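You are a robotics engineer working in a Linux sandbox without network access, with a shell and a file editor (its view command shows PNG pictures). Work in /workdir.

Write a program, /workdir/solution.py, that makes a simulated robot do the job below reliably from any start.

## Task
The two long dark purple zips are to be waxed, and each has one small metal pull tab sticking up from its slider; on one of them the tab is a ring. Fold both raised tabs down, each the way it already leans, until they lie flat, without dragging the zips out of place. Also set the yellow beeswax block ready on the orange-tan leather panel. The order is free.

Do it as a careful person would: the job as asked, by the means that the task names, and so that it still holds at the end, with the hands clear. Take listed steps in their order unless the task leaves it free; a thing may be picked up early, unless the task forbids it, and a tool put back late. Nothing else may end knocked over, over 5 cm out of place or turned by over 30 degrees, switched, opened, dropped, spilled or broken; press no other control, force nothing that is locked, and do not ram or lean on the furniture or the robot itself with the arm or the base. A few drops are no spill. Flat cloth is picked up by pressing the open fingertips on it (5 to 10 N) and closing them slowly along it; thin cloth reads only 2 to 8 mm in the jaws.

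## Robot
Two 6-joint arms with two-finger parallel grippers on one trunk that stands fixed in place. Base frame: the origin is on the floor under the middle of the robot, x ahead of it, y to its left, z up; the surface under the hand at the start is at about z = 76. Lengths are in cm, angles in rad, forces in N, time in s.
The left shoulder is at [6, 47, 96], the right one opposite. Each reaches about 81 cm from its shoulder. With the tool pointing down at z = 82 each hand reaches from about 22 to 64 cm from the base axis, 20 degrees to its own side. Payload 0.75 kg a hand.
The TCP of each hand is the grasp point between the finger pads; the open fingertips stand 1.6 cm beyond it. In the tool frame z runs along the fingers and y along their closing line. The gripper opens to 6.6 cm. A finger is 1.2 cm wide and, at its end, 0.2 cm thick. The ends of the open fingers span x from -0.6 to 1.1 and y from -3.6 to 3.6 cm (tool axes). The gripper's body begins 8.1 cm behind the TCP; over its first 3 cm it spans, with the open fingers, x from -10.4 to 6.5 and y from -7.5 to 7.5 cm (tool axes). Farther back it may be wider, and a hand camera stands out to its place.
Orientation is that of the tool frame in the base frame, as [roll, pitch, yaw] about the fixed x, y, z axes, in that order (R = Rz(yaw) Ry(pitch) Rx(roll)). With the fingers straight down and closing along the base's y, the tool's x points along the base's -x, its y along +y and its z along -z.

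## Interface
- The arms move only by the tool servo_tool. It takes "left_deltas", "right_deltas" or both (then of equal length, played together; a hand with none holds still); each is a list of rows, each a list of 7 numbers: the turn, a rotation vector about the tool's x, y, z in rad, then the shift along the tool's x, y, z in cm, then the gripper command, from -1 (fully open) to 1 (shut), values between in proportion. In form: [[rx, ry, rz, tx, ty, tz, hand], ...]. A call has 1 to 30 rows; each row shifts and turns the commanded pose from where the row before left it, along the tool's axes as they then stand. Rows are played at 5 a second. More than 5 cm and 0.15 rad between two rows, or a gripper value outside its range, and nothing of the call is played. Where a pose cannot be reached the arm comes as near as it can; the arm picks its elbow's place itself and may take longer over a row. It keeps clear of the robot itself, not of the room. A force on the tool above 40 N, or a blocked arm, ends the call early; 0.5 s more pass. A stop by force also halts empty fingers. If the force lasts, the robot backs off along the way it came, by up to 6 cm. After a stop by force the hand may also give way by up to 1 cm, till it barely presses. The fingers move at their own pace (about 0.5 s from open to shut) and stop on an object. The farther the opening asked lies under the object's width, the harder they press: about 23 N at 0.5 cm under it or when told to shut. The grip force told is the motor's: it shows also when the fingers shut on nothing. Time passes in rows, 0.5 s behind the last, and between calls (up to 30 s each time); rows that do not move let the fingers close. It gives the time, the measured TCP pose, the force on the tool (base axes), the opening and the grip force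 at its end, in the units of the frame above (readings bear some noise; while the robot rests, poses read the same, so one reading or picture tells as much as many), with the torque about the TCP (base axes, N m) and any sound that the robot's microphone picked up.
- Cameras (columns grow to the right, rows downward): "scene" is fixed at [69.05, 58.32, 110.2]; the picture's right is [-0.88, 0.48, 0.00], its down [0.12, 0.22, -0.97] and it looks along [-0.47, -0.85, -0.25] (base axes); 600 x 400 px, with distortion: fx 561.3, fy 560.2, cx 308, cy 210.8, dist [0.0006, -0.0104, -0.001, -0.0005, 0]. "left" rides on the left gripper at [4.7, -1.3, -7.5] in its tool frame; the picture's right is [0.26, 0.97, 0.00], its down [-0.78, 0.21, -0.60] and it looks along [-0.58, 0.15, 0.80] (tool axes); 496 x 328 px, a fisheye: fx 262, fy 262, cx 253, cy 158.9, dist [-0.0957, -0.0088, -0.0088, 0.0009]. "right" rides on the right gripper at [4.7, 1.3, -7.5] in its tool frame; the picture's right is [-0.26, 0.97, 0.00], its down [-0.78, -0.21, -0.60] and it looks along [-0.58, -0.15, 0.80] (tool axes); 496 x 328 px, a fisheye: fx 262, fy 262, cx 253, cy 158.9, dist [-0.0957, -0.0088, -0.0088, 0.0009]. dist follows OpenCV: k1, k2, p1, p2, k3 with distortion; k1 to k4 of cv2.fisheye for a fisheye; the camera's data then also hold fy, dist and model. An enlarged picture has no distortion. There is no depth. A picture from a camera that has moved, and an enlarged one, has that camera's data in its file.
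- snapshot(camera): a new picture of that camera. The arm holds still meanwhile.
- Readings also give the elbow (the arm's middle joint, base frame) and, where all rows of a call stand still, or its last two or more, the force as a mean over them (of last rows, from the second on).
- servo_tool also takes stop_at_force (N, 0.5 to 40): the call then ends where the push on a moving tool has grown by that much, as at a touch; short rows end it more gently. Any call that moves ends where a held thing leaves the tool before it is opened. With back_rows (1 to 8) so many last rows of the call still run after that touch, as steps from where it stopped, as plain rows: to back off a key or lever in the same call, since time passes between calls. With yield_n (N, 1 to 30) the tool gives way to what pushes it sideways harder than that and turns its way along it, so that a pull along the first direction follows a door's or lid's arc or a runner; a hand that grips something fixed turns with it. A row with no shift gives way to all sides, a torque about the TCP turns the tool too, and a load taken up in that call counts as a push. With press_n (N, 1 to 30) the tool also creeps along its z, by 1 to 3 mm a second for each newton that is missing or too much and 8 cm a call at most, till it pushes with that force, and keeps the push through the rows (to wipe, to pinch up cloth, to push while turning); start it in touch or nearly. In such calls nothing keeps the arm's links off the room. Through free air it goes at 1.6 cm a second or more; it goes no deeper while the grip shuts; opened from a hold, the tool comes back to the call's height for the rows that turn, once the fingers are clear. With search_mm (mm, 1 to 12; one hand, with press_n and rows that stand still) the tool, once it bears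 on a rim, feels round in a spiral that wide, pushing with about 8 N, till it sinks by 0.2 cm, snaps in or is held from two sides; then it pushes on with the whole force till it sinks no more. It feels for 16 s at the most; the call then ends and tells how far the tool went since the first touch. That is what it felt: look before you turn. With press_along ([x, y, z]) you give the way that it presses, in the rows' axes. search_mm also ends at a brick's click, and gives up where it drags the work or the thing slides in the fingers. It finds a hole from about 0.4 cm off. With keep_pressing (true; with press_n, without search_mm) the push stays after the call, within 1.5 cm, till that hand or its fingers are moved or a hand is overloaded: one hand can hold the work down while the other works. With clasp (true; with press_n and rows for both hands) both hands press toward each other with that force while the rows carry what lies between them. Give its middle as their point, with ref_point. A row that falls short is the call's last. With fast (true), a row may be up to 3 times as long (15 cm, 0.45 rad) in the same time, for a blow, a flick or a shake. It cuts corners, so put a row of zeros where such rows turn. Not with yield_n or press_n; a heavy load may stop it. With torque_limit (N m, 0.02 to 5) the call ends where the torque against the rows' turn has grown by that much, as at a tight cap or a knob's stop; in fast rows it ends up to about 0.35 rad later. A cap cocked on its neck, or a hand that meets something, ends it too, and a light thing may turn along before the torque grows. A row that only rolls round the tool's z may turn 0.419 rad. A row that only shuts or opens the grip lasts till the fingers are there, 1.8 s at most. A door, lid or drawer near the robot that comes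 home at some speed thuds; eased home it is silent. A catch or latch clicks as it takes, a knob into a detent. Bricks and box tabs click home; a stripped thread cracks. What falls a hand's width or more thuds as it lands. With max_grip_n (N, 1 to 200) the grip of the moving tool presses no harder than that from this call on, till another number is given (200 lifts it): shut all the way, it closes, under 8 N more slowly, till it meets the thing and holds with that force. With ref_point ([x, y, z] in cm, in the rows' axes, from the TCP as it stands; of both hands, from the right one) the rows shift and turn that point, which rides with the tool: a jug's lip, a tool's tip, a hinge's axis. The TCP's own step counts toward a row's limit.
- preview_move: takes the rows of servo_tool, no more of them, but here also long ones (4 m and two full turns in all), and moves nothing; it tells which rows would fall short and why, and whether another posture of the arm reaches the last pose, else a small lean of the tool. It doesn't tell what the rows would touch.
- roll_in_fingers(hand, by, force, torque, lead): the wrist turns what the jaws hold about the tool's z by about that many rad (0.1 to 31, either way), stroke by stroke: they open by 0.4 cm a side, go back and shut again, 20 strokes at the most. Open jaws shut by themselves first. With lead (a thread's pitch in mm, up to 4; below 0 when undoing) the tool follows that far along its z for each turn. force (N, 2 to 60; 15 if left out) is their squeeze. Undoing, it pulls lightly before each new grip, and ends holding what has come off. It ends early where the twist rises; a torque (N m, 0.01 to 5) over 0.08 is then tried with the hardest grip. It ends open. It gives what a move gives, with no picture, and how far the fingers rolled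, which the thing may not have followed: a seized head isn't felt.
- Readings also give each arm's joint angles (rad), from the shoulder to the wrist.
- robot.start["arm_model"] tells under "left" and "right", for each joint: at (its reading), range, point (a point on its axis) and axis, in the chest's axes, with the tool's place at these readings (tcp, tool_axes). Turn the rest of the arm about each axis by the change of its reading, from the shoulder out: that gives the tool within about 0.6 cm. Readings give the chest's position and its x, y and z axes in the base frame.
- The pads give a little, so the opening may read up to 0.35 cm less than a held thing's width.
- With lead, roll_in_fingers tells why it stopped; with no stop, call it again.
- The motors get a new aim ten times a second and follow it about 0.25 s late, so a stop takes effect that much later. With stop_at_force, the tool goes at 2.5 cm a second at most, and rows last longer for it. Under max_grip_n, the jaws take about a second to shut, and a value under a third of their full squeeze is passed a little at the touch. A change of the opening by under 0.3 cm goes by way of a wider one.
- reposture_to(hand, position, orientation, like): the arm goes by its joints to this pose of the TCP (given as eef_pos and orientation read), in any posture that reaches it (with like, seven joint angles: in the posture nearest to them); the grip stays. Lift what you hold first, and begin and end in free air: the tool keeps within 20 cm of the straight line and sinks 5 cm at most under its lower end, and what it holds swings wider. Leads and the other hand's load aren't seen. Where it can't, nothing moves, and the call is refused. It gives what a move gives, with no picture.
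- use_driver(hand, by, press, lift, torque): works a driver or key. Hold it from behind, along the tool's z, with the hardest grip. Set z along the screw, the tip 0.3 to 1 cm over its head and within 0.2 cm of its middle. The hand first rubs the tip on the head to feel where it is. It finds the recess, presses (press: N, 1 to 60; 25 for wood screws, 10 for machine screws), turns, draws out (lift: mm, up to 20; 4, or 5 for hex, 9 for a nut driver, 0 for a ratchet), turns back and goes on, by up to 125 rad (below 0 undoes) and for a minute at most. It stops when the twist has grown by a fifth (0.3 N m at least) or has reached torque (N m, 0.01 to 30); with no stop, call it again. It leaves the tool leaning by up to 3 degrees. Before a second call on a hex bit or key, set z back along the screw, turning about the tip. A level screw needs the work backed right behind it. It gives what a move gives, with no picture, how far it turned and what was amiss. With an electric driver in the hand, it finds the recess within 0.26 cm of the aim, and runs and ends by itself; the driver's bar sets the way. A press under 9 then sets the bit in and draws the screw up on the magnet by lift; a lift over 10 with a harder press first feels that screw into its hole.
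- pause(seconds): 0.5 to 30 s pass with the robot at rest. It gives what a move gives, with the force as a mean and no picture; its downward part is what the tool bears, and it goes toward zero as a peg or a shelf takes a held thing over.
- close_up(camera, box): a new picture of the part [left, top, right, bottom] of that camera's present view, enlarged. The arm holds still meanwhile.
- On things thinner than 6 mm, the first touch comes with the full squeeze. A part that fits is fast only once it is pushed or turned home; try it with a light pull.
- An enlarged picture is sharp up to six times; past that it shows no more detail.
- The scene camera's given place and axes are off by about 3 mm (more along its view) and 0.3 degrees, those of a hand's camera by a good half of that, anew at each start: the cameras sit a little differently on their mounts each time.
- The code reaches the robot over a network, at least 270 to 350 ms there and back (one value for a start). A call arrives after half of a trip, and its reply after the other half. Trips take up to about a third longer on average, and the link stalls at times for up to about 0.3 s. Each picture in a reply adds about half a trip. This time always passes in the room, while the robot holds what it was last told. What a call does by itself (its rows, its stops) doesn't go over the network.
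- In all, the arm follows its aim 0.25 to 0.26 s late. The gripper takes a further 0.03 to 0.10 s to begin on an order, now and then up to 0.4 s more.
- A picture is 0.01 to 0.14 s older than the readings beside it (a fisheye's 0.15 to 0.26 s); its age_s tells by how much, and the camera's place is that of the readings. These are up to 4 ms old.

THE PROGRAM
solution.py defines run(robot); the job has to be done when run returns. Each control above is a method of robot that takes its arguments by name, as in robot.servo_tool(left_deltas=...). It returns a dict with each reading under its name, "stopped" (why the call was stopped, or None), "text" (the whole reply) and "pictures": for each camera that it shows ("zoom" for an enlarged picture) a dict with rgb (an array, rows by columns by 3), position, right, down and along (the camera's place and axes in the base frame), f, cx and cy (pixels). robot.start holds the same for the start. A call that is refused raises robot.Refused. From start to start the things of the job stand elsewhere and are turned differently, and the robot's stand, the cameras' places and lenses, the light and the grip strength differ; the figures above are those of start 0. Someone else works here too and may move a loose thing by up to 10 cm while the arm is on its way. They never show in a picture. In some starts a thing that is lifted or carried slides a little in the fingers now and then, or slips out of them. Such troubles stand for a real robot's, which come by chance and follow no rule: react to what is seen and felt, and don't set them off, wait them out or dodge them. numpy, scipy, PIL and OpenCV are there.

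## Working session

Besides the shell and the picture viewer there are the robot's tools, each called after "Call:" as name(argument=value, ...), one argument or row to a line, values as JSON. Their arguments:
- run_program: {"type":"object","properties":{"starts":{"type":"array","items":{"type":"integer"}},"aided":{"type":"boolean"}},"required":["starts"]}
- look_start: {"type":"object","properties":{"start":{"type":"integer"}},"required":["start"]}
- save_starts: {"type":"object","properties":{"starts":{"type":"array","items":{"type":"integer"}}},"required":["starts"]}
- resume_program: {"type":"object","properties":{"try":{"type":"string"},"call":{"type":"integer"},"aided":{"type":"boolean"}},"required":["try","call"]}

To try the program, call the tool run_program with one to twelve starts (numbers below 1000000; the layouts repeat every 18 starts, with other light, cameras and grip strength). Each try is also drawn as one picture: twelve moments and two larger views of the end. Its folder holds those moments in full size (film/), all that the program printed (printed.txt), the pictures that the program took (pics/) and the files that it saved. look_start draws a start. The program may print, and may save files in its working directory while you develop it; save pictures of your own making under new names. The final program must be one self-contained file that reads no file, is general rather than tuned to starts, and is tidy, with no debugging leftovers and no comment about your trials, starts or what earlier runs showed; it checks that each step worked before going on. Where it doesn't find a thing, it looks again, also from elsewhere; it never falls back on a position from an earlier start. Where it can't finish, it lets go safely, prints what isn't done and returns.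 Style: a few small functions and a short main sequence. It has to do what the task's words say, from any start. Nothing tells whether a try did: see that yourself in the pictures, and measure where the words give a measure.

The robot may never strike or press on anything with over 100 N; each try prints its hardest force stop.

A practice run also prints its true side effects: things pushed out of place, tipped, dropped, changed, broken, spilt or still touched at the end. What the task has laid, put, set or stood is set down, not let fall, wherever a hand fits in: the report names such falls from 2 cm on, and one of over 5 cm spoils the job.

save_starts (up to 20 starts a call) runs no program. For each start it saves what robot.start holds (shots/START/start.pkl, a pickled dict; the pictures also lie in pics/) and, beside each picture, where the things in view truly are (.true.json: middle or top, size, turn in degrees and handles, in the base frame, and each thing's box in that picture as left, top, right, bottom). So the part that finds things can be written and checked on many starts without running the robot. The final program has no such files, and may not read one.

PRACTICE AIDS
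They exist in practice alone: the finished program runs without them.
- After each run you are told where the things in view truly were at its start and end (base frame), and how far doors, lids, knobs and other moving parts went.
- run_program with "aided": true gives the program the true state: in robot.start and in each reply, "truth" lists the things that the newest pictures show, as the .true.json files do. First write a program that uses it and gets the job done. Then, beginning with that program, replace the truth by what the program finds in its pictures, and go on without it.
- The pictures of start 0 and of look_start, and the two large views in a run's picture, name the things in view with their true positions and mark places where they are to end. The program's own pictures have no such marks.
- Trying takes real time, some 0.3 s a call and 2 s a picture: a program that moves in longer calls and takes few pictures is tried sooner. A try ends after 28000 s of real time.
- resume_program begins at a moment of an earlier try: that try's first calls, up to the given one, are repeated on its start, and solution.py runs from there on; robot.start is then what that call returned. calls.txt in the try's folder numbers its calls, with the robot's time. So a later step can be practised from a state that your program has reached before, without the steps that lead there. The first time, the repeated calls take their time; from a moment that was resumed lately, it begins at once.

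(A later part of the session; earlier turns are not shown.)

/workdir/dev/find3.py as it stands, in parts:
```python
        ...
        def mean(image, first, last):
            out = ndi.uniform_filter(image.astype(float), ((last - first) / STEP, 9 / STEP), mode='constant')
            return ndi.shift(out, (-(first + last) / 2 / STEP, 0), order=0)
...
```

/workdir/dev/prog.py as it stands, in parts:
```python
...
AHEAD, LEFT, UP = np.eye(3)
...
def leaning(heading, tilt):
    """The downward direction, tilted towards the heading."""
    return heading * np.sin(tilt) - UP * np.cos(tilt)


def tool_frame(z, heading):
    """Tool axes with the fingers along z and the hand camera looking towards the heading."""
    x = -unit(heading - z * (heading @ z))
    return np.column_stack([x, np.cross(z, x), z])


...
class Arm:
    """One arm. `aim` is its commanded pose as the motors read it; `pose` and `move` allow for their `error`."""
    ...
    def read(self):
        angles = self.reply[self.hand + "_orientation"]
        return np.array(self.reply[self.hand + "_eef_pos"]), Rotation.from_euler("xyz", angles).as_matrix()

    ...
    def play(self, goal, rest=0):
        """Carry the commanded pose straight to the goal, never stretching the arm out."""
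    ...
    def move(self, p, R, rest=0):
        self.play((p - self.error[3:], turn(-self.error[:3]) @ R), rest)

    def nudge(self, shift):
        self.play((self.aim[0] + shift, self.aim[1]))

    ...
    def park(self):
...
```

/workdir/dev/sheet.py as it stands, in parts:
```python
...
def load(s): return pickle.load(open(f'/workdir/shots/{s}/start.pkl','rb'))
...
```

```bash
cd /workdir; awk '/>> transfer/{p=1} p{print} /the force/{if(p&&++n>=1)exit}' runs/017_start4/trace.txt | cut -c1-170 | tail -14; echo; awk '/>> transfer/{p=1} p{print} /the force/{if(p&&++n>=1)exit}' runs/017_start16/trace.txt | cut -c1-170 | tail -12;  echo; awk '/>> carry/{p=1} p{print}' runs/017_start6/trace.txt | cut -c1-170 | head -60
```

```text
117 r [43.98 -0.9  79.19] [ 0.26 -0.18 -0.46] [-12.1, -9.5, 5.7] 6.6  [('beesw', -99.0, [43.8, -1.9, 77.0])]
118 r [43.99 -0.88 78.93] [ 0.26 -0.24 -0.5 ] [-11.6, -8.9, 5.1] 6.6  [('beesw', -99.0, [43.8, -1.9, 77.0])]
120 r [44.08 -0.87 78.77] [ 0.16 -0.3  -0.64] [-6.9, -5.9, 5.3] 6.6  [('beesw', -99.0, [43.8, -1.9, 77.0])]
121 r [44.12 -0.88 78.57] [ 0.05 -0.35 -0.73] [-3.0, -2.7, 5.4] 6.6  [('beesw', -99.0, [43.8, -1.9, 77.0])]
122 r [44.13 -0.87 78.34] [-0.06 -0.41 -0.8 ] [-2.5, -1.4, 5.2] 6.6  [('beesw', -99.0, [43.8, -1.9, 77.0])]
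123 r [44.13 -0.9  78.14] [-0.17 -0.43 -0.9 ] [2.9, 1.4, 4.9] 6.6  [('beesw', -99.0, [43.8, -1.9, 77.0])]
124 r [44.05 -0.97 77.81] [-0.19 -0.4  -0.87] [3.4, 2.1, 5.0] 6.6  [('beesw', -99.0, [43.8, -1.9, 77.0])]
125 r [44.06 -1.01 77.55] [-0.25 -0.35 -0.91] [2.5, 0.3, 5.6] 6.6  [('beesw', -99.0, [43.8, -1.9, 77.0])]
126 r [44.08 -1.   77.54] [-0.32 -0.32 -1.2 ] [-4.8, -5.5, 10.5] 6.6  [('beesw', -99.0, [43.8, -1.9, 77.0])]
127 r [44.11 -0.97 77.54] [-0.42 -0.32 -1.5 ] [-5.0, -9.5, 14.1] 6.6  [('beesw', -99.0, [43.8, -1.9, 77.0])]
128 r [44.13 -0.91 77.56] [-0.54 -0.36 -1.81] [-6.8, -11.5, 16.7] 6.6  [('beesw', -99.0, [43.8, -1.9, 77.0])]
129 r [44.16 -0.88 77.56] [-0.67 -0.42 -2.11] [0.2, -6.9, 17.7] 6.6  [('beesw', -99.0, [43.8, -1.9, 77.0])]
<< glide None
130 r [43.87 -0.79 77.59] [0. 0. 0.] [-2.5, -1.2, 2.1] 6.16 stopped in row 1 (right hand): the force on the tool passed its limit at 40 N (the readings are from after the

123 r [43.7  -1.3  78.71] [ 0.25 -0.25 -0.55] [-13.1, -9.0, 6.3] 6.6  [('beesw', -80.0, [43.2, -2.2, 77.0])]
124 r [43.72 -1.27 78.47] [ 0.19 -0.32 -0.61] [-8.0, -5.2, 5.5] 6.6  [('beesw', -80.0, [43.2, -2.2, 77.0])]
125 r [43.74 -1.29 78.29] [ 0.12 -0.36 -0.73] [-4.9, -3.4, 5.7] 6.6  [('beesw', -80.0, [43.2, -2.2, 77.0])]
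126 r [43.76 -1.32 78.11] [ 0.03 -0.38 -0.85] [1.1, 2.7, 4.5] 6.6  [('beesw', -80.0, [43.2, -2.2, 77.0])]
127 r [43.77 -1.37 77.8 ] [-0.06 -0.37 -0.84] [-0.7, -0.6, 4.7] 6.6  [('beesw', -80.0, [43.2, -2.2, 77.0])]
128 r [43.78 -1.35 77.69] [-0.16 -0.39 -1.03] [2.9, 1.0, 7.6] 6.6  [('beesw', -80.0, [43.2, -2.2, 77.0])]
129 r [43.82 -1.38 77.67] [-0.3  -0.36 -1.31] [5.4, 0.6, 9.0] 6.6  [('beesw', -80.0, [43.2, -2.2, 77.0])]
130 r [43.84 -1.42 77.67] [-0.44 -0.3  -1.6 ] [6.0, -2.1, 12.8] 6.6  [('beesw', -80.0, [43.2, -2.2, 77.0])]
131 r [43.86 -1.42 77.66] [-0.59 -0.26 -1.89] [1.5, -6.3, 15.7] 6.6  [('beesw', -80.0, [43.2, -2.2, 77.0])]
132 r [43.89 -1.43 77.66] [-0.77 -0.2  -2.18] [4.7, -6.2, 17.0] 6.6  [('beesw', -80.0, [43.2, -2.2, 77.0])]
<< glide None
133 r [43.44 -1.29 77.78] [0. 0. 0.] [-5.0, -1.8, 1.8] 5.24 stopped in row 1 (right hand): the force on the tool passed its limit at 40 N (the readings are from after the

>> carry
142 r [42.58 -2.56 80.8 ] [0.42 0.22 1.91] [22.6, 16.9, -7.5] 3.9  [('beesw', 119.0, [42.9, -2.4, 80.7])]
143 r [43.11 -2.91 80.58] [0.43 0.16 1.93] [21.6, 14.8, -8.0] 3.9  [('beesw', 113.0, [43.5, -2.7, 80.5])]
144 r [43.59 -3.2  80.65] [0.49 0.05 1.85] [20.3, 14.3, -8.4] 3.9  [('beesw', 107.0, [44.1, -3.1, 80.5])]
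145 r [44.13 -3.69 80.58] [0.49 0.12 1.89] [19.0, 14.7, -8.2] 3.9  [('beesw', 101.0, [44.8, -3.7, 80.4])]
146 r [44.74 -4.02 80.7 ] [0.42 0.01 1.81] [18.2, 12.7, -8.3] 3.9  [('beesw', 95.0, [45.5, -4.1, 80.5])]
147 r [45.36 -4.48 80.75] [0.35 0.04 1.73] [16.9, 13.1, -8.6] 3.9  [('beesw', 88.0, [46.1, -4.6, 80.5])]
148 r [46.04 -4.97 80.75] [0.2  0.1  1.68] [16.8, 11.5, -8.3] 3.9  [('beesw', 82.0, [46.9, -5.2, 80.4])]
150 r [46.62 -5.46 80.74] [0.17 0.15 1.67] [16.1, 10.5, -9.9] 3.9  [('beesw', 76.0, [47.5, -5.8, 80.4])]
151 r [47.13 -5.98 80.82] [0.19 0.21 1.59] [15.4, 11.3, -9.8] 3.9  [('beesw', 70.0, [48.1, -6.4, 80.4])]
152 r [47.68 -6.22 80.77] [ 0.18 -0.01  1.6 ] [15.3, 10.8, -9.6] 3.9  [('beesw', 65.0, [48.6, -6.8, 80.3])]
153 r [48.25 -6.69 80.76] [0.13 0.01 1.64] [15.5, 10.0, -10.0] 3.9  [('beesw', 58.0, [49.2, -7.3, 80.2])]
154 r [48.7  -7.07 80.85] [ 0.21 -0.08  1.6 ] [14.8, 10.0, -10.8] 3.9  [('beesw', 52.0, [49.7, -7.8, 80.3])]
155 r [49.22 -7.71 80.77] [0.21 0.08 1.69] [14.6, 8.6, -12.1] 3.9  [('beesw', 46.0, [50.2, -8.5, 80.2])]
156 r [49.62 -8.26 80.68] [0.32 0.16 1.86] [13.1, 8.7, -9.8] 3.9  [('beesw', 40.0, [50.6, -9.0, 80.1])]
157 r [49.78 -8.37 80.85] [ 0.65 -0.16  1.89] [16.1, 11.4, -9.0] 3.9  [('beesw', 39.0, [50.7, -9.1, 80.3])]
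158 r [49.85 -8.55 80.81] [ 1.06 -0.42  1.99] [6.2, 4.1, -10.6] 3.9  [('beesw', 38.0, [50.7, -9.2, 80.2])]
<< carry None
>> glide
160 r [50.44 -8.67 81.24] [ 1.29 -0.67  1.27] [-6.7, -6.4, -4.8] 3.9  [('beesw', 39.0, [51.3, -9.3, 80.6])]
160 r [51.01 -8.85 81.56] [ 1.12 -0.76  0.65] [-9.9, -8.9, -0.2] 3.9  [('beesw', 38.0, [51.9, -9.6, 81.0])]
162 r [51.19 -8.82 81.7 ] [ 0.93 -0.93  0.02] [-5.7, -4.0, 3.4] 3.9  [('beesw', 38.0, [52.1, -9.6, 81.1])]
163 r [51.38 -8.7  81.89] [ 0.62 -1.22 -0.66] [3.2, 3.3, 5.3] 3.9  [('beesw', 38.0, [52.3, -9.5, 81.3])]
164 r [51.15 -8.97 81.38] [ 0.59 -1.2  -0.65] [3.4, 2.6, 5.2] 3.9  [('beesw', 38.0, [52.1, -9.7, 80.8])]
165 r [51.1  -9.08 80.92] [ 0.53 -1.15 -0.69] [4.7, 3.7, 5.6] 3.9  [('beesw', 38.0, [52.0, -9.8, 80.4])]
166 r [50.96 -9.15 80.45] [ 0.6  -1.07 -0.52] [0.7, 1.0, 5.4] 3.9  [('beesw', 38.0, [51.9, -9.9, 79.9])]
167 r [50.94 -9.2  80.07] [ 0.64 -0.96 -0.44] [-2.3, -0.3, 5.5] 3.9  [('beesw', 38.0, [51.9, -10.0, 79.5])]
168 r [50.91 -9.18 79.82] [ 0.71 -0.88 -0.49] [-3.8, -2.8, 5.7] 3.9  [('beesw', 38.0, [51.9, -10.0, 79.2])]
169 r [50.87 -9.22 79.36] [ 0.81 -0.75 -0.34] [-8.9, -6.9, 6.2] 3.9  [('beesw', 38.0, [51.8, -10.0, 78.8])]
170 r [50.91 -9.15 78.93] [ 0.85 -0.72 -0.21] [-11.1, -9.9, 6.8] 3.9  [('beesw', 38.0, [51.9, -10.0, 78.3])]
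171 r [50.97 -9.09 78.55] [ 0.85 -0.72 -0.13] [-11.8, -10.1, 6.3] 3.9  [('beesw', 38.0, [51.9, -9.9, 78.0])]
172 r [51.01 -9.06 78.39] [ 0.84 -0.73 -0.27] [-6.7, -6.6, 5.4] 3.9  [('beesw', 38.0, [52.0, -9.9, 77.8])]
173 r [51.01 -9.05 78.13] [ 0.83 -0.74 -0.2 ] [-8.4, -7.0, 7.0] 3.9  [('beesw', 38.0, [52.0, -9.9, 77.6])]
<< glide None
>> press
174 r [51.06 -9.01 78.13] [ 0.6  -0.94 -1.  ] [-8.2, -8.1, 8.5] 3.9  [('beesw', 38.0, [52.0, -9.8, 77.6])]
176 r [51.08 -8.96 78.07] [ 0.52 -1.05 -1.23] [-7.4, -6.2, 10.9] 3.9  [('beesw', 38.0, [52.1, -9.8, 77.5])]
176 r [51.12 -8.92 77.98] [ 0.41 -1.15 -1.44] [-11.8, -9.4, 10.3] 3.9  [('beesw', 39.0, [52.1, -9.8, 77.4])]
<< press None
178 r [51.13 -8.91 77.96] [ 0.67 -0.92 -0.21] [-2.3, -3.0, 3.9] 3.9  [('beesw', 38.0, [52.1, -9.8, 77.4])]
180 r [51.14 -8.92 77.95] [ 0.66 -0.91 -0.2 ] [-1.5, -1.1, 1.5] 6.59  [('beesw', 38.0, [52.1, -9.8, 77.3])]
181 r [51.76 -8.21 81.62] [ 1.16 -0.61  2.24] [4.9, 4.3, -9.4] 6.59  
182 r [51.79 -8.11 83.32] [0. 0. 0.] [4.9, 2.6, -9.0] 6.59  
183 r [51.81 -8.09 83.72] [0. 0. 0.] [6.6, 4.2, -9.3] 6.59  
184 r [51.83 -8.04 84.1 ] [0. 0. 0.] [9.3, 9.9, -9.2] 6.59  
186 r [51.47 -8.22 90.45] [0.34 0.18 0.43] [-2.1, -0.5, -10.0] 6.59  
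190 r [ 28.03 -33.69 103.46] [-0.22 -0.18 -0.6 ] [9.9, 8.0, 2.1] 6.59  
>> locate
<< locate None
>> locate
<< locate (52.20,-10.00,39)
>> plan
<< plan T(right tilt 44 (52.20,-10.00,49) -> (51.39,-8.78,30))
196 r [ 44.7  -18.42  93.18] [ 0.39  0.16 -1.93] [-13.2, -8.4, -1.6] 6.59  
198 r [ 45.2  -17.98  89.79] [-0.1  -0.27 -2.53] [2.6, 2.3, 7.4] 6.59  
>> locate
<< locate (51.73,-9.38,39)
>> locate
<< locate (51.27,-9.27,30)
202 r [ 44.68 -18.36  90.58] [0.38 0.08 0.08] [-1.0, -1.3, -9.4] 6.59  
```

```bash
cd /workdir; awk '/>> carry/{p=1} p{print}' runs/017_start16/trace.txt | cut -c1-170 | head -75; python - <<'EOF'
import pickle
s=pickle.load(open('/workdir/shots/0/start.pkl','rb'))
print(s['arm_model']['right']['range'], s['arm_model']['right']['axis'], s['arm_model']['right']['point'])
EOF
```

```text
>> carry
376 r [43.68 -2.47 80.86] [0.35 0.27 1.88] [19.6, 12.8, -9.8] 4.06  [('beesw', -64.0, [43.3, -3.3, 80.1])]
377 r [44.21 -3.02 80.98] [0.36 0.24 1.72] [18.2, 11.7, -9.8] 4.06  [('beesw', -70.0, [43.6, -3.8, 80.3])]
378 r [44.72 -3.5  80.86] [0.41 0.15 1.72] [17.3, 11.0, -8.6] 4.06  [('beesw', -76.0, [44.0, -4.3, 80.2])]
379 r [45.29 -4.03 80.91] [0.4  0.09 1.67] [16.0, 10.8, -9.4] 4.06  [('beesw', -82.0, [44.4, -4.7, 80.3])]
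380 r [45.85 -4.67 80.88] [0.39 0.14 1.69] [15.9, 10.5, -10.2] 4.06  [('beesw', -88.0, [44.8, -5.2, 80.4])]
381 r [46.57 -5.42 80.91] [0.23 0.29 1.69] [15.3, 8.1, -9.3] 4.06  [('beesw', -95.0, [45.4, -5.9, 80.5])]
382 r [47.19 -6.03 81.01] [0.17 0.29 1.61] [15.1, 7.3, -9.2] 4.06  [('beesw', -101.0, [46.0, -6.4, 80.6])]
383 r [47.78 -6.66 80.94] [0.14 0.29 1.64] [14.5, 7.6, -10.1] 4.06  [('beesw', -107.0, [46.5, -6.8, 80.7])]
384 r [48.38 -7.32 81.  ] [0.1  0.33 1.62] [14.2, 6.8, -10.3] 4.05  [('beesw', -113.0, [47.0, -7.3, 80.8])]
385 r [48.91 -7.91 81.05] [0.12 0.27 1.6 ] [13.2, 8.1, -9.5] 4.05  [('beesw', -120.0, [47.5, -7.8, 80.9])]
386 r [49.47 -8.59 81.08] [0.12 0.3  1.55] [13.1, 8.1, -11.0] 4.05  [('beesw', -126.0, [48.1, -8.3, 81.0])]
387 r [50.06 -9.28 81.04] [0.08 0.34 1.59] [12.3, 7.9, -11.2] 4.05  [('beesw', -132.0, [48.6, -8.9, 81.1])]
388 r [50.56 -9.95 81.01] [0.11 0.34 1.66] [10.0, 6.4, -11.7] 4.05  [('beesw', -139.0, [49.2, -9.4, 81.2])]
389 r [ 51.2  -10.58  81.24] [0.01 0.29 1.51] [10.6, 7.7, -12.6] 4.05  [('beesw', -145.0, [49.8, -9.9, 81.4])]
390 r [ 51.44 -11.59  80.95] [0.3  0.62 1.72] [4.9, 3.1, -6.0] 4.05  [('beesw', -151.0, [50.2, -10.7, 81.3])]
392 r [ 51.91 -12.27  81.18] [0.35 0.61 1.66] [1.9, -1.9, -5.1] 4.05  [('beesw', -157.0, [50.8, -11.3, 81.7])]
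393 r [ 52.51 -12.89  81.73] [0.27 0.55 1.12] [-2.2, -3.5, -3.4] 4.05  [('beesw', -163.0, [51.5, -11.8, 82.3])]
394 r [ 53.28 -13.38  82.69] [ 0.02  0.35 -0.24] [-8.0, -9.9, 3.3] 4.05  [('beesw', -170.0, [52.3, -12.1, 83.4])]
395 r [ 53.76 -14.04  81.77] [ 0.04  0.33 -0.46] [-9.3, -10.8, 4.1] 4.05  [('beesw', -176.0, [52.9, -12.7, 82.5])]
396 r [ 54.28 -14.76  81.33] [ 0.01  0.34 -0.41] [-10.5, -11.4, 4.2] 4.05  [('beesw', 178.0, [53.5, -13.4, 82.2])]
397 r [ 54.78 -15.43  81.24] [-0.02  0.32 -0.35] [-10.5, -11.3, 4.1] 4.05  [('beesw', 172.0, [54.1, -14.0, 82.2])]
398 r [ 55.25 -16.12  81.35] [-0.02  0.3  -0.39] [-11.7, -11.5, 3.3] 4.05  [('beesw', 165.0, [54.8, -14.7, 82.4])]
399 r [ 55.63 -16.71  81.3 ] [ 0.06  0.19 -0.36] [-11.7, -12.5, 3.7] 4.05  [('beesw', 159.0, [55.3, -15.2, 82.4])]
400 r [ 55.95 -17.26  81.3 ] [ 0.19  0.04 -0.31] [-13.2, -12.5, 3.5] 4.05  [('beesw', 153.0, [55.8, -15.8, 82.5])]
401 r [ 56.36 -17.94  81.36] [ 0.22  0.03 -0.3 ] [-13.2, -11.2, 3.4] 4.04  [('beesw', 146.0, [56.3, -16.4, 82.6])]
402 r [ 56.8  -18.58  81.39] [ 0.21 -0.02 -0.3 ] [-15.6, -13.9, 3.1] 4.04  [('beesw', 140.0, [56.9, -17.1, 82.7])]
403 r [ 57.25 -19.24  81.45] [ 0.19 -0.04 -0.34] [-16.1, -14.5, 3.1] 4.04  [('beesw', 133.0, [57.4, -17.8, 82.8])]
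<< carry None
>> glide
404 r [ 57.47 -19.3   81.15] [ 0.1  -0.04 -0.34] [-16.4, -13.7, 2.7] 4.04  [('beesw', 133.0, [57.6, -17.9, 82.5])]
405 r [ 57.49 -19.3   81.11] [ 0.06 -0.04 -0.6 ] [-2.6, -1.6, 3.9] 4.04  [('beesw', 133.0, [57.6, -17.9, 82.5])]
406 r [ 57.48 -19.25  80.79] [ 0.03 -0.09 -0.58] [-2.7, -2.0, 4.1] 4.04  [('beesw', 133.0, [57.6, -17.8, 82.1])]
407 r [ 57.49 -19.26  80.49] [-0.   -0.12 -0.58] [-2.1, -1.3, 3.8] 4.04  [('beesw', 133.0, [57.6, -17.8, 81.8])]
408 r [ 57.42 -19.34  80.17] [ 0.03 -0.08 -0.56] [-1.4, -1.2, 5.3] 4.04  [('beesw', 133.0, [57.6, -17.9, 81.5])]
409 r [ 57.31 -19.43  79.57] [ 0.15  0.04 -0.26] [-14.9, -11.2, 4.4] 4.04  [('beesw', 133.0, [57.5, -18.0, 80.9])]
410 r [ 57.35 -19.42  79.28] [ 0.19  0.11 -0.27] [-16.5, -14.0, 4.5] 4.04  [('beesw', 133.0, [57.5, -17.9, 80.6])]
412 r [ 57.4  -19.36  79.01] [ 0.21  0.13 -0.3 ] [-16.3, -13.9, 4.4] 4.04  [('beesw', 133.0, [57.6, -17.9, 80.3])]
412 r [ 57.43 -19.36  78.73] [ 0.2   0.17 -0.32] [-15.9, -13.7, 4.5] 4.04  [('beesw', 133.0, [57.6, -17.9, 80.1])]
<< glide None
>> press
414 r [ 57.45 -19.36  78.18] [ 0.04  0.04 -0.43] [-7.3, -6.6, 4.7] 4.04  [('beesw', 133.0, [57.6, -17.9, 79.5])]
415 r [ 57.38 -19.44  77.56] [-0.03 -0.   -0.37] [-16.2, -14.2, 4.6] 4.04  [('beesw', 133.0, [57.6, -18.0, 78.9])]
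416 r [ 57.33 -19.45  77.25] [-0.13 -0.12 -0.67] [0.9, 2.0, 4.6] 4.04  [('beesw', 133.0, [57.5, -18.0, 78.6])]
417 r [ 57.23 -19.57  76.84] [-0.11 -0.08 -0.58] [-1.8, -1.7, 4.4] 4.03  [('beesw', 133.0, [57.4, -18.1, 78.1])]
418 r [ 57.11 -19.64  76.45] [-0.1 -0.1 -0.6] [-1.1, -1.8, 3.3] 4.03  [('beesw', 133.0, [57.3, -18.2, 77.8])]
419 r [ 57.04 -19.72  76.19] [-0.13 -0.1  -0.73] [-0.8, -1.4, 5.0] 4.03  [('beesw', 133.0, [57.2, -18.2, 77.5])]
420 r [ 56.99 -19.76  76.04] [-0.17 -0.14 -0.87] [-17.9, -14.2, 8.1] 4.01  [('beesw', 133.0, [57.2, -18.3, 77.3])]
421 r [ 57.   -19.76  76.02] [-0.25 -0.21 -1.15] [-12.7, -10.9, 10.5] 4.01  [('beesw', 133.0, [57.2, -18.3, 77.3])]
422 r [ 57.02 -19.76  76.  ] [-0.34 -0.29 -1.41] [-15.1, -12.8, 10.5] 4.01  [('beesw', 133.0, [57.2, -18.3, 77.3])]
<< press None
423 r [ 57.04 -19.75  76.01] [-0.05 -0.02 -0.24] [-4.1, -2.3, 3.7] 4.01  [('beesw', 133.0, [57.2, -18.3, 77.3])]
425 r [ 57.17 -19.78  76.03] [-0.18  0.01 -0.26] [11.5, 11.9, 2.7] 6.56  [('beesw', 134.0, [58.0, -17.5, 77.3])]
427 r [ 57.78 -19.04  79.43] [0.51 0.42 2.29] [2.3, 2.4, -8.0] 6.6  [('beesw', 134.0, [58.0, -17.5, 77.3])]
428 r [ 58.06 -18.94  88.39] [0.23 0.32 2.37] [1.6, 1.0, -8.4] 6.6  
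431 r [ 34.97 -30.03  99.29] [0. 0. 0.] [11.1, 9.3, -0.1] 6.6  
432 r [ 34.95 -30.05  99.28] [0.02 0.02 0.01] [11.2, 8.1, 0.7] 6.6  
434 r [ 33.27 -31.04 100.18] [0. 0. 0.] [13.1, 7.5, 1.0] 6.6  
435 r [ 33.24 -31.04 100.17] [0.03 0.   0.01] [11.7, 5.9, 1.2] 6.6  
436 r [ 32.26 -31.46 100.56] [0. 0. 0.] [12.6, 6.7, 1.3] 6.6  
437 r [ 32.17 -31.42 100.58] [ 0.09 -0.04 -0.02] [11.3, 5.1, 0.4] 6.6  
438 r [ 31.39 -31.8  100.95] [-3.32 -2.04  1.74] [10.1, 6.1, 0.0] 6.6  
>> locate
<< locate None
>> locate
<< locate (56.00,-17.40,135)
>> plan
<< plan T(right tilt 44 (56.00,-17.40,-35) -> (57.60,-19.60,-42))
445 r [ 54.42 -12.69  90.83] [0. 0. 0.] [-14.3, -14.7, -1.2] 6.6  
446 r [ 54.09 -12.92  89.48] [ 0.03 -0.06  1.25] [15.6, 13.2, 1.6] 6.6  
449 r [ 34.7  -27.9   98.76] [0. 0. 0.] [11.3, 8.9, 0.9] 6.6  
450 r [ 34.6  -27.97  98.69] [0.1  0.06 0.07] [11.1, 8.2, 1.0] 6.6  
451 r [ 33.83 -28.62  99.27] [0. 0. 0.] [11.7, 9.6, 0.6] 6.6  
452 r [ 33.8  -28.64  99.26] [0.03 0.02 0.01] [10.7, 10.0, 1.1] 6.6  
453 r [ 32.29 -29.89 100.14] [0. 0. 0.] [10.2, 8.1, 0.8] 6.6  
[[-3.05433, 3.05433], [-1.81514, 1.22173], [0.0, 0.0], [0.03491, 3.10669], [-3.05433, 3.05433], [-1.8326, 2.19911], [-3.05433, 3.05433]] [[0.0, 0.0, 1.0], [-0.6501, 0.7598, 0.0], [0.0, 0.0, 0.0], [-0.6501, 0.7598, 0.0], [0.7583, 0.6488, -0.0639], [-0.6503, 0.7597, -0.0025], [-0.0053, -0.0078, -1.0]] [[6.0, -47.0, -4.81], [6.0, -47.0, 0.0], [6.0, -47.0, 0.0], [13.24, -40.81, 29.06], [28.4, -27.83, 27.79], [35.99, -21.34, 27.15], [35.93, -21.42, 16.67]]
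```

View /workdir/runs/017_start16/film.png

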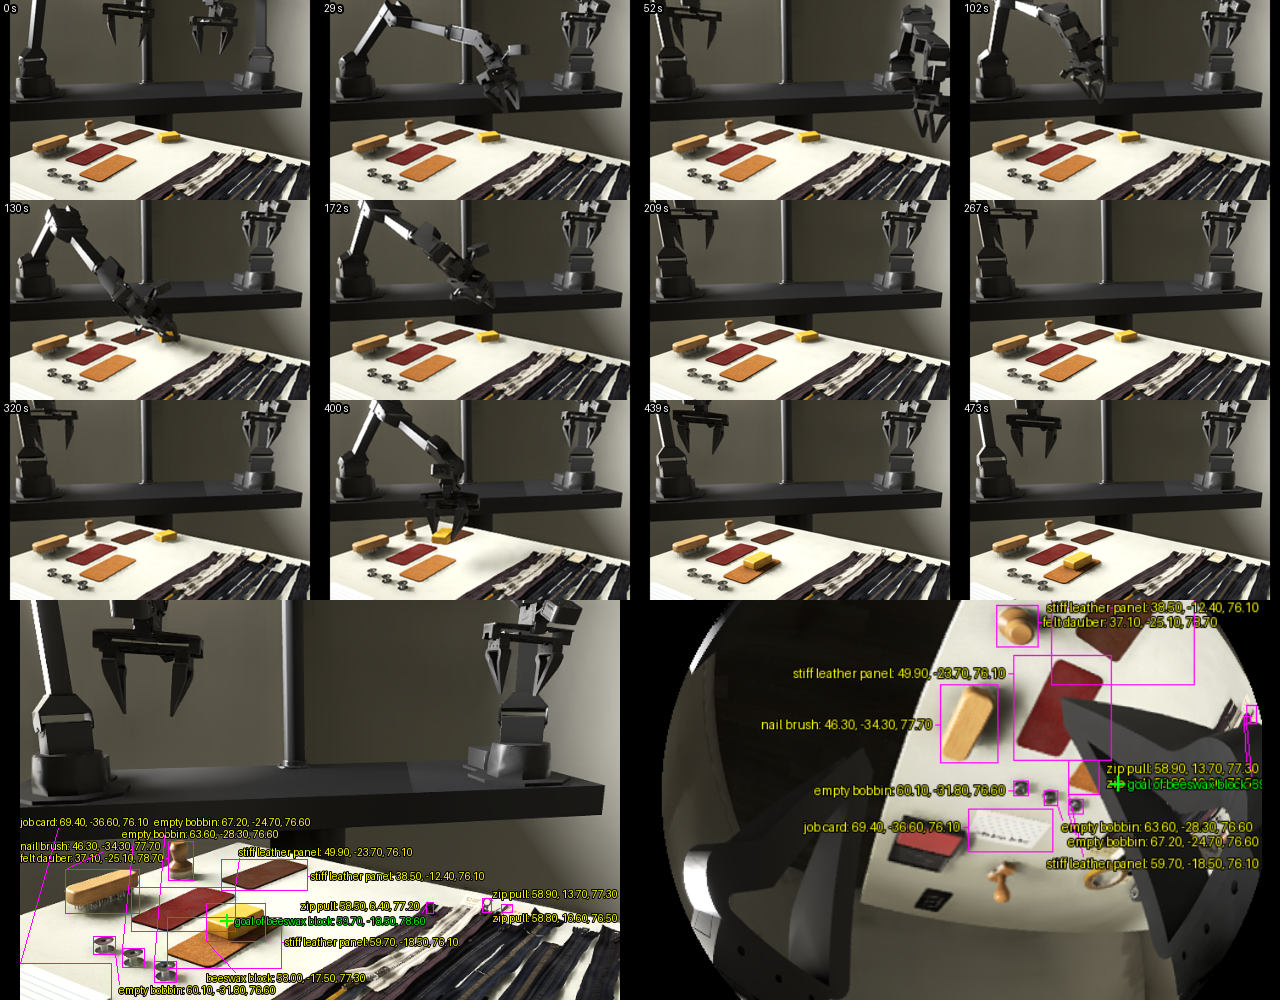

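```bash
cd /workdir; python -c "
import pickle
s=pickle.load(open('/workdir/shots/0/start.pkl','rb')); print(list(s))"; tail -3 runs/017_start16/calls.txt | cut -c1-400
cat dev/prog.py > solution.py; cat >> solution.py <<'EOF'

def run(robot):
    np.set_printoptions(precision=2, suppress=True, linewidth=170)
    arm = Arm(robot, "right")
    J = lambda: np.array(arm.reply["right_joint angles"])
    def probe(tag):
        out = []
        for d in (5 * UP, -5 * UP, 5 * AHEAD, -5 * AHEAD):
            arm.nudge(d); out.append(arm.aim[0] - arm.read()[0])
        print(tag, *out, J())
    arm.park(); home = arm.aim; probe("before")
    for hd in (125, 90, 45, 0, -42):
        a = np.array([np.cos(np.radians(hd)), np.sin(np.radians(hd)), 0])
        try: arm.move(np.array([50., -12, 90]), tool_frame(leaning(a, 0.77), a), rest=2)
        except Trouble as e: print(e)
        print(hd, J())
    try: arm.move(*home)
    except Trouble as e: print(e)
    print("straight", J())
    arm.reply = robot.reposture_to(hand="right", position=home[0].tolist(), orientation=Rotation.from_matrix(home[1]).as_euler("xyz").tolist(), like=robot.start["right_joint angles"])
    print(arm.reply["text"][:300]); arm.aim = home
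    print(arm.aim[0] - arm.read()[0]); probe("after")
EOF
```

```text
['stopped', 'text', 't', 'left_eef_pos', 'left_orientation', 'left_force', 'left_torque', 'left_opening', 'left_finger_force', 'left_joint angles', 'left_elbow', 'right_eef_pos', 'right_orientation', 'right_force', 'right_torque', 'right_opening', 'right_finger_force', 'right_joint angles', 'right_elbow', 'chest position', 'chest axes', 'pictures', 'arm_model']
301 471.0 s servo_tool
302 472.1 s servo_tool
303 473.3 s servo_tool
```

Call:
run_program(
  starts=[16],
  aided=true,
)

```text
start 16: the program ran to its end; ended at 34 s after 17 calls; force stops 0; side effects: none; picture: runs/018_start16/film.png
truly, at the start (base frame, cm): zip pull middle [58.5, 6.4, 77.2], turned to 60.0 degrees (shut 0.0, open 165.0); zip pull middle [58.9, 13.7, 77.3], turned to 60.0 degrees (shut 0.0, open 165.0); beeswax block middle [43.2, -2.2, 77.0], turned -80.0 degrees; stiff leather panel middle [58.7, -19.5, 76.1], turned 48.0 degrees; stiff leather panel middle [38.5, -12.4, 76.1], turned -139.0 degrees; felt dauber middle [37.1, -25.1, 78.7], turned -135.0 degrees; stiff leather panel middle [49.9, -23.7, 76.1], turned -130.0 degrees; nail brush middle [46.3, -34.3, 77.7], turned -45.0 degrees; zip tape middle [58.4, 11.0, 76.4], turned to 0.0 degrees (shut 0.0, open 100.0); zip pull middle [58.8, 16.6, 76.5], turned to -0.0 degrees (shut 0.0, open 165.0); zip tape middle [57.8, 7.1, 76.2], turned to 0.0 degrees (shut 0.0, open 100.0); zip slider middle [58.1, 6.9, 76.2], slid to 0.0 (shut 0.0, open 31.2); zip slider middle [59.3, 13.2, 76.2], slid to -0.0 (shut 0.0, open 36.4); zip tape middle [60.5, 12.4, 76.3], turned to -0.0 degrees (shut 0.0, open 100.0); zip tape middle [61.1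, 14.0, 76.1], turned to -0.0 degrees (shut 0.0, open 100.0); zip pull middle [62.8, 19.7, 76.7], turned to -0.0 degrees (shut 0.0, open 165.0)
truly, at the end (base frame, cm): zip pull middle [58.5, 6.4, 77.2], turned to 60.0 degrees (shut 0.0, open 165.0); zip pull middle [58.9, 13.7, 77.3], turned to 60.0 degrees (shut 0.0, open 165.0); beeswax block middle [43.2, -2.2, 77.0], turned -80.0 degrees; stiff leather panel middle [58.7, -19.5, 76.1], turned 48.0 degrees; felt dauber middle [37.1, -25.1, 78.7], turned -135.0 degrees; nail brush middle [46.3, -34.3, 77.7], turned -45.0 degrees; stiff leather panel middle [49.9, -23.7, 76.1], turned -130.0 degrees; stiff leather panel middle [38.5, -12.4, 76.1], turned -139.0 degrees; zip tape middle [58.4, 11.0, 76.4], turned to 0.0 degrees (shut 0.0, open 100.0); zip pull middle [58.8, 16.6, 76.5], turned to -0.0 degrees (shut 0.0, open 165.0); zip tape middle [57.8, 7.1, 76.2], turned to 0.0 degrees (shut 0.0, open 100.0); zip slider middle [58.1, 6.9, 76.2], slid to 0.0 (shut 0.0, open 31.2); zip slider middle [59.3, 13.2, 76.2], slid to -0.0 (shut 0.0, open 36.4); zip tape middle [60.5, 12.4, 76.3], turned to -0.0 degrees (shut 0.0, open 100.0); zip tape middle [61.1, 14.0, 76.1], turned to -0.0 degrees (shut 0.0, open 100.0); zip pull middle [62.8, 19.7, 76.7], turned to -0.0 degrees (shut 0.0, open 165.0)
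truly, parts that move: zip pull turns from 0 (shut) to 165 (open) degrees: 60 at the start, 60 to 60 on the way, 60 at the end; zip pull turns from 0 (shut) to 165 (open) degrees: 60 at the start, 60 to 60 on the way, 60 at the end; zip tape turns from 0 (shut) to 100 (open) degrees: 0 at the start, 0 to 0 on the way, 0 at the end; zip pull turns from 0 (shut) to 165 (open) degrees: -0 at the start, -0 to -0 on the way, -0 at the end; zip tape turns from 0 (shut) to 100 (open) degrees: 0 at the start, 0 to 0 on the way, 0 at the end; zip slider slides from 0 (shut) to 312 (open) mm: 0 at the start, 0 to 0 on the way, 0 at the end; zip slider slides from 0 (shut) to 364 (open) mm: -0 at the start, -0 to -0 on the way, -0 at the end; zip tape turns from 0 (shut) to 100 (open) degrees: -0 at the start, -0 to -0 on the way, -0 at the end
before [-0.14 -0.1   0.56] [-0.14 -0.04  0.05] [ 0.46  0.13 -0.19] [-0.38 -0.04  0.18] [ 0.53 -0.32  0.    1.98  0.01  1.49  0.53]
125 [ 0.42  0.92  0.    0.81  0.76  1.57 -1.81]
90 [ 0.45  0.63  0.    1.42  0.88  0.96 -1.6 ]
45 [ 0.63  0.44  0.    1.74  0.44  0.25 -0.54]
0 [ 0.86  0.51  0.    1.57 -0.91  0.72  1.46]
-42 [ 0.92  0.84  0.    0.95 -0.77  1.46  1.79]
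straight [ 0.54 -0.32  0.    1.98  0.    1.49  0.54]
t: 29.0
left_eef_pos: [32.5, 14.13, 101.84]
left_orientation: [3.135, -0.007, -3.14]
left_force: [1.0, -0.8, 0.0]
left_torque: [0.07, 0.02, 0.03]
left_opening: 6.6
left_finger_force: 0.0
left_joint angles: [0.892, 0.227, 0.0, 1.414, 0.002, 1.513, 0.892]
left_elbow: [13.91, 37.2, 123.88]
right_eef_po
[-0.1  -0.09  0.44]
after [-0.02 -0.02  0.86] [-0.05 -0.06  0.2 ] [0.5  0.08 0.34] [-0.35 -0.14  0.59] [ 0.53 -0.31  0.    1.98  0.    1.49  0.53]
```

```bash
cd /workdir; cat dev/prog.py > solution.py; cat >> solution.py <<'EOF'

def run(robot):
    np.set_printoptions(precision=2, suppress=True, linewidth=170)
    arm = Arm(robot, "right")
    J = lambda: np.array(arm.reply["right_joint angles"])
    def probe(tag):
        out = []
        for d in (6 * UP, -6 * UP, -6 * UP, 6 * UP):
            arm.play((arm.aim[0] + d, arm.aim[1]), rest=2); out.append(arm.aim[0] - arm.read()[0])
        print(tag, *out, np.mean(out, 0))
    arm.park(); home = arm.aim
    far = np.array([48., -15, 98]), home[1]
    arm.move(*far); probe("before"); probe("before")
    for src in (home, (far[0] - 8 * UP, far[1]), (far[0] + 8 * UP, far[1])):
        arm.move(*src)
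        arm.reply = robot.reposture_to(hand="right", position=far[0].tolist(), orientation=Rotation.from_matrix(home[1]).as_euler("xyz").tolist(), like=robot.start["right_joint angles"])
        arm.aim = far
        print("lead", arm.aim[0] - arm.read()[0]); t = arm.reply["text"]; probe("after")
        off = None
    print(t[-350:])
EOF
```

```text
(no output)
```

Call:
run_program(
  starts=[16],
  aided=true,
)

```text
start 16: the program ran to its end; ended at 54 s after 29 calls; force stops 0; side effects: none; picture: runs/019_start16/film.png
truly, at the start (base frame, cm): zip pull middle [58.5, 6.4, 77.2], turned to 60.0 degrees (shut 0.0, open 165.0); zip pull middle [58.9, 13.7, 77.3], turned to 60.0 degrees (shut 0.0, open 165.0); beeswax block middle [43.2, -2.2, 77.0], turned -80.0 degrees; stiff leather panel middle [58.7, -19.5, 76.1], turned 48.0 degrees; stiff leather panel middle [38.5, -12.4, 76.1], turned -139.0 degrees; felt dauber middle [37.1, -25.1, 78.7], turned -135.0 degrees; stiff leather panel middle [49.9, -23.7, 76.1], turned -130.0 degrees; nail brush middle [46.3, -34.3, 77.7], turned -45.0 degrees; zip tape middle [58.4, 11.0, 76.4], turned to 0.0 degrees (shut 0.0, open 100.0); zip pull middle [58.8, 16.6, 76.5], turned to -0.0 degrees (shut 0.0, open 165.0); zip tape middle [57.8, 7.1, 76.2], turned to 0.0 degrees (shut 0.0, open 100.0); zip slider middle [58.1, 6.9, 76.2], slid to 0.0 (shut 0.0, open 31.2); zip slider middle [59.3, 13.2, 76.2], slid to -0.0 (shut 0.0, open 36.4); zip tape middle [60.5, 12.4, 76.3], turned to -0.0 degrees (shut 0.0, open 100.0); zip tape middle [61.1, 14.0, 76.1], turned to -0.0 degrees (shut 0.0, open 100.0); zip pull middle [62.8, 19.7, 76.7], turned to -0.0 degrees (shut 0.0, open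 165.0)
truly, at the end (base frame, cm): zip pull middle [58.5, 6.4, 77.2], turned to 60.0 degrees (shut 0.0, open 165.0); zip pull middle [58.9, 13.7, 77.3], turned to 60.0 degrees (shut 0.0, open 165.0); beeswax block middle [43.2, -2.2, 77.0], turned -80.0 degrees; stiff leather panel middle [58.7, -19.5, 76.1], turned 48.0 degrees; stiff leather panel middle [49.9, -23.7, 76.1], turned -130.0 degrees; stiff leather panel middle [38.5, -12.4, 76.1], turned -139.0 degrees; felt dauber middle [37.1, -25.1, 78.7], turned -135.0 degrees; nail brush middle [46.3, -34.3, 77.7], turned -45.0 degrees; empty bobbin middle [60.1, -31.8, 76.6], turned -55.0 degrees; empty bobbin middle [63.6, -28.3, 76.6], turned -95.0 degrees; empty bobbin middle [67.2, -24.7, 76.6], turned -135.0 degrees; zip tape middle [65.6, -2.1, 76.2], turned to -0.0 degrees (shut 0.0, open 100.0); zip tape middle [61.9, 2.6, 76.1], turned to 0.0 degrees (shut 0.0, open 100.0); two-way coil zip middle [69.1, -6.9, 76.4], turned -135.0 degrees; zip slider middle [58.1, 6.9, 76.2], slid to 0.0 (shut 0.0, open 31.2); zip tape middle [57.8, 7.1, 76.2], turned to 0.0 degrees (shut 0.0, open 100.0)
truly, parts that move: zip pull turns from 0 (shut) to 165 (open) degrees: 60 at the start, 60 to 60 on the way, 60 at the end; zip pull turns from 0 (shut) to 165 (open) degrees: 60 at the start, 60 to 60 on the way, 60 at the end; zip tape turns from 0 (shut) to 100 (open) degrees: 0 at the start, 0 to 0 on the way, 0 at the end; zip pull turns from 0 (shut) to 165 (open) degrees: -0 at the start, -0 to -0 on the way, -0 at the end; zip tape turns from 0 (shut) to 100 (open) degrees: 0 at the start, 0 to 0 on the way, 0 at the end; zip slider slides from 0 (shut) to 312 (open) mm: 0 at the start, 0 to 0 on the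 way, 0 at the end; zip slider slides from 0 (shut) to 364 (open) mm: -0 at the start, -0 to -0 on the way, -0 at the end; zip tape turns from 0 (shut) to 100 (open) degrees: -0 at the start, -0 to -0 on the way, -0 at the end
before [-0.22  0.03  1.23] [-0.11  0.1   1.63] [-0.1   0.05  0.28] [-0.03  0.12  1.72] [-0.11  0.08  1.21]
before [-0.01  0.16 -0.39] [-0.19 -0.02  1.37] [-0.07  0.03  0.4 ] [0.04 0.14 1.98] [-0.05  0.08  0.84]
lead [0.08 0.2  0.69]
after [-0.11  0.03  1.4 ] [0.03 0.09 2.55] [0.16 0.17 1.43] [0.1  0.14 2.73] [0.05 0.11 2.02]
lead [0.11 0.15 1.81]
after [-0.16 -0.04  2.26] [-0.02  0.04  2.61] [0.12 0.12 1.37] [0.08 0.12 2.81] [0.01 0.06 2.26]
lead [0.05 0.07 0.17]
after [-0.16 -0.07  2.03] [0.04 0.08 2.6 ] [0.13 0.09 1.23] [0.12 0.12 2.74] [0.04 0.06 2.15]

right_orientation: [-3.138, -0.009, 3.14]
right_force: [1.8, 0.0, 5.4]
right_torque: [-0.16, 0.23, 0.01]
right_opening: 6.6
right_finger_force: 0.1
right_joint angles: [0.649, 0.654, 0.0, 0.862, 0.002, 1.635, 0.651]
right_elbow: [24.3, -33.1, 116.19]
chest position: [0.02, 0.01, 96.0]
chest axes: [[1.0, 0.0, 0.0], [0.0, 1.0, 0.0], [0.0, 0.0, 1.0]]
```

```bash
cd /workdir; for r in 017_start4 017_start16; do awk '/>> transfer/{n++; k=0} n&&/^[0-9]/{k++; if(k>=5&&k<=12) printf "%s ", $0 "\n"} /the force/{print "STOP"}' runs/$r/trace.txt | sed -E 's/\[\(.*//' | awk '{print}' | grep -o "STOP\|\] \[[^]]*\] \[" | sed -E 's/\] \[//; s/\] \[//' | awk '{printf "%s ", $NF} END{print ""}'; done; grep -l "left the tool" runs/01[2-5]*/trace.txt; sed -n '/left the tool/,$p' runs/014_start71/trace.txt 2>/dev/null | cut -c1-120 | head -70
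```

```text
-0.69 -0.55 -0.43 -0.36 -0.45 -0.46 -0.5 -0.64 STOP -0.9 -0.84 -0.91 -0.79 -0.72 -0.46 -0.56 -0.5 STOP -1.01 -0.96 -0.81 -0.74 -0.55 -0.51 -0.56 -0.54 
-0.87 -0.77 -0.61 -0.56 -0.54 -0.45 -0.52 -0.55 STOP -0.53 -0.49 -0.52 -0.61 -0.57 -0.52 -0.6 -0.61 STOP -0.91 -0.76 -0.74 -0.68 -0.63 -0.74 -0.87 -0.93 STOP -1. -0.8 -0.62 -0.64 -0.66 -0.64 -0.68 -0.69 STOP -0.94 -0.9 -0.83 -0.68 -0.56 -0.57 -0.61 -0.62 
runs/013_start71/trace.txt
```

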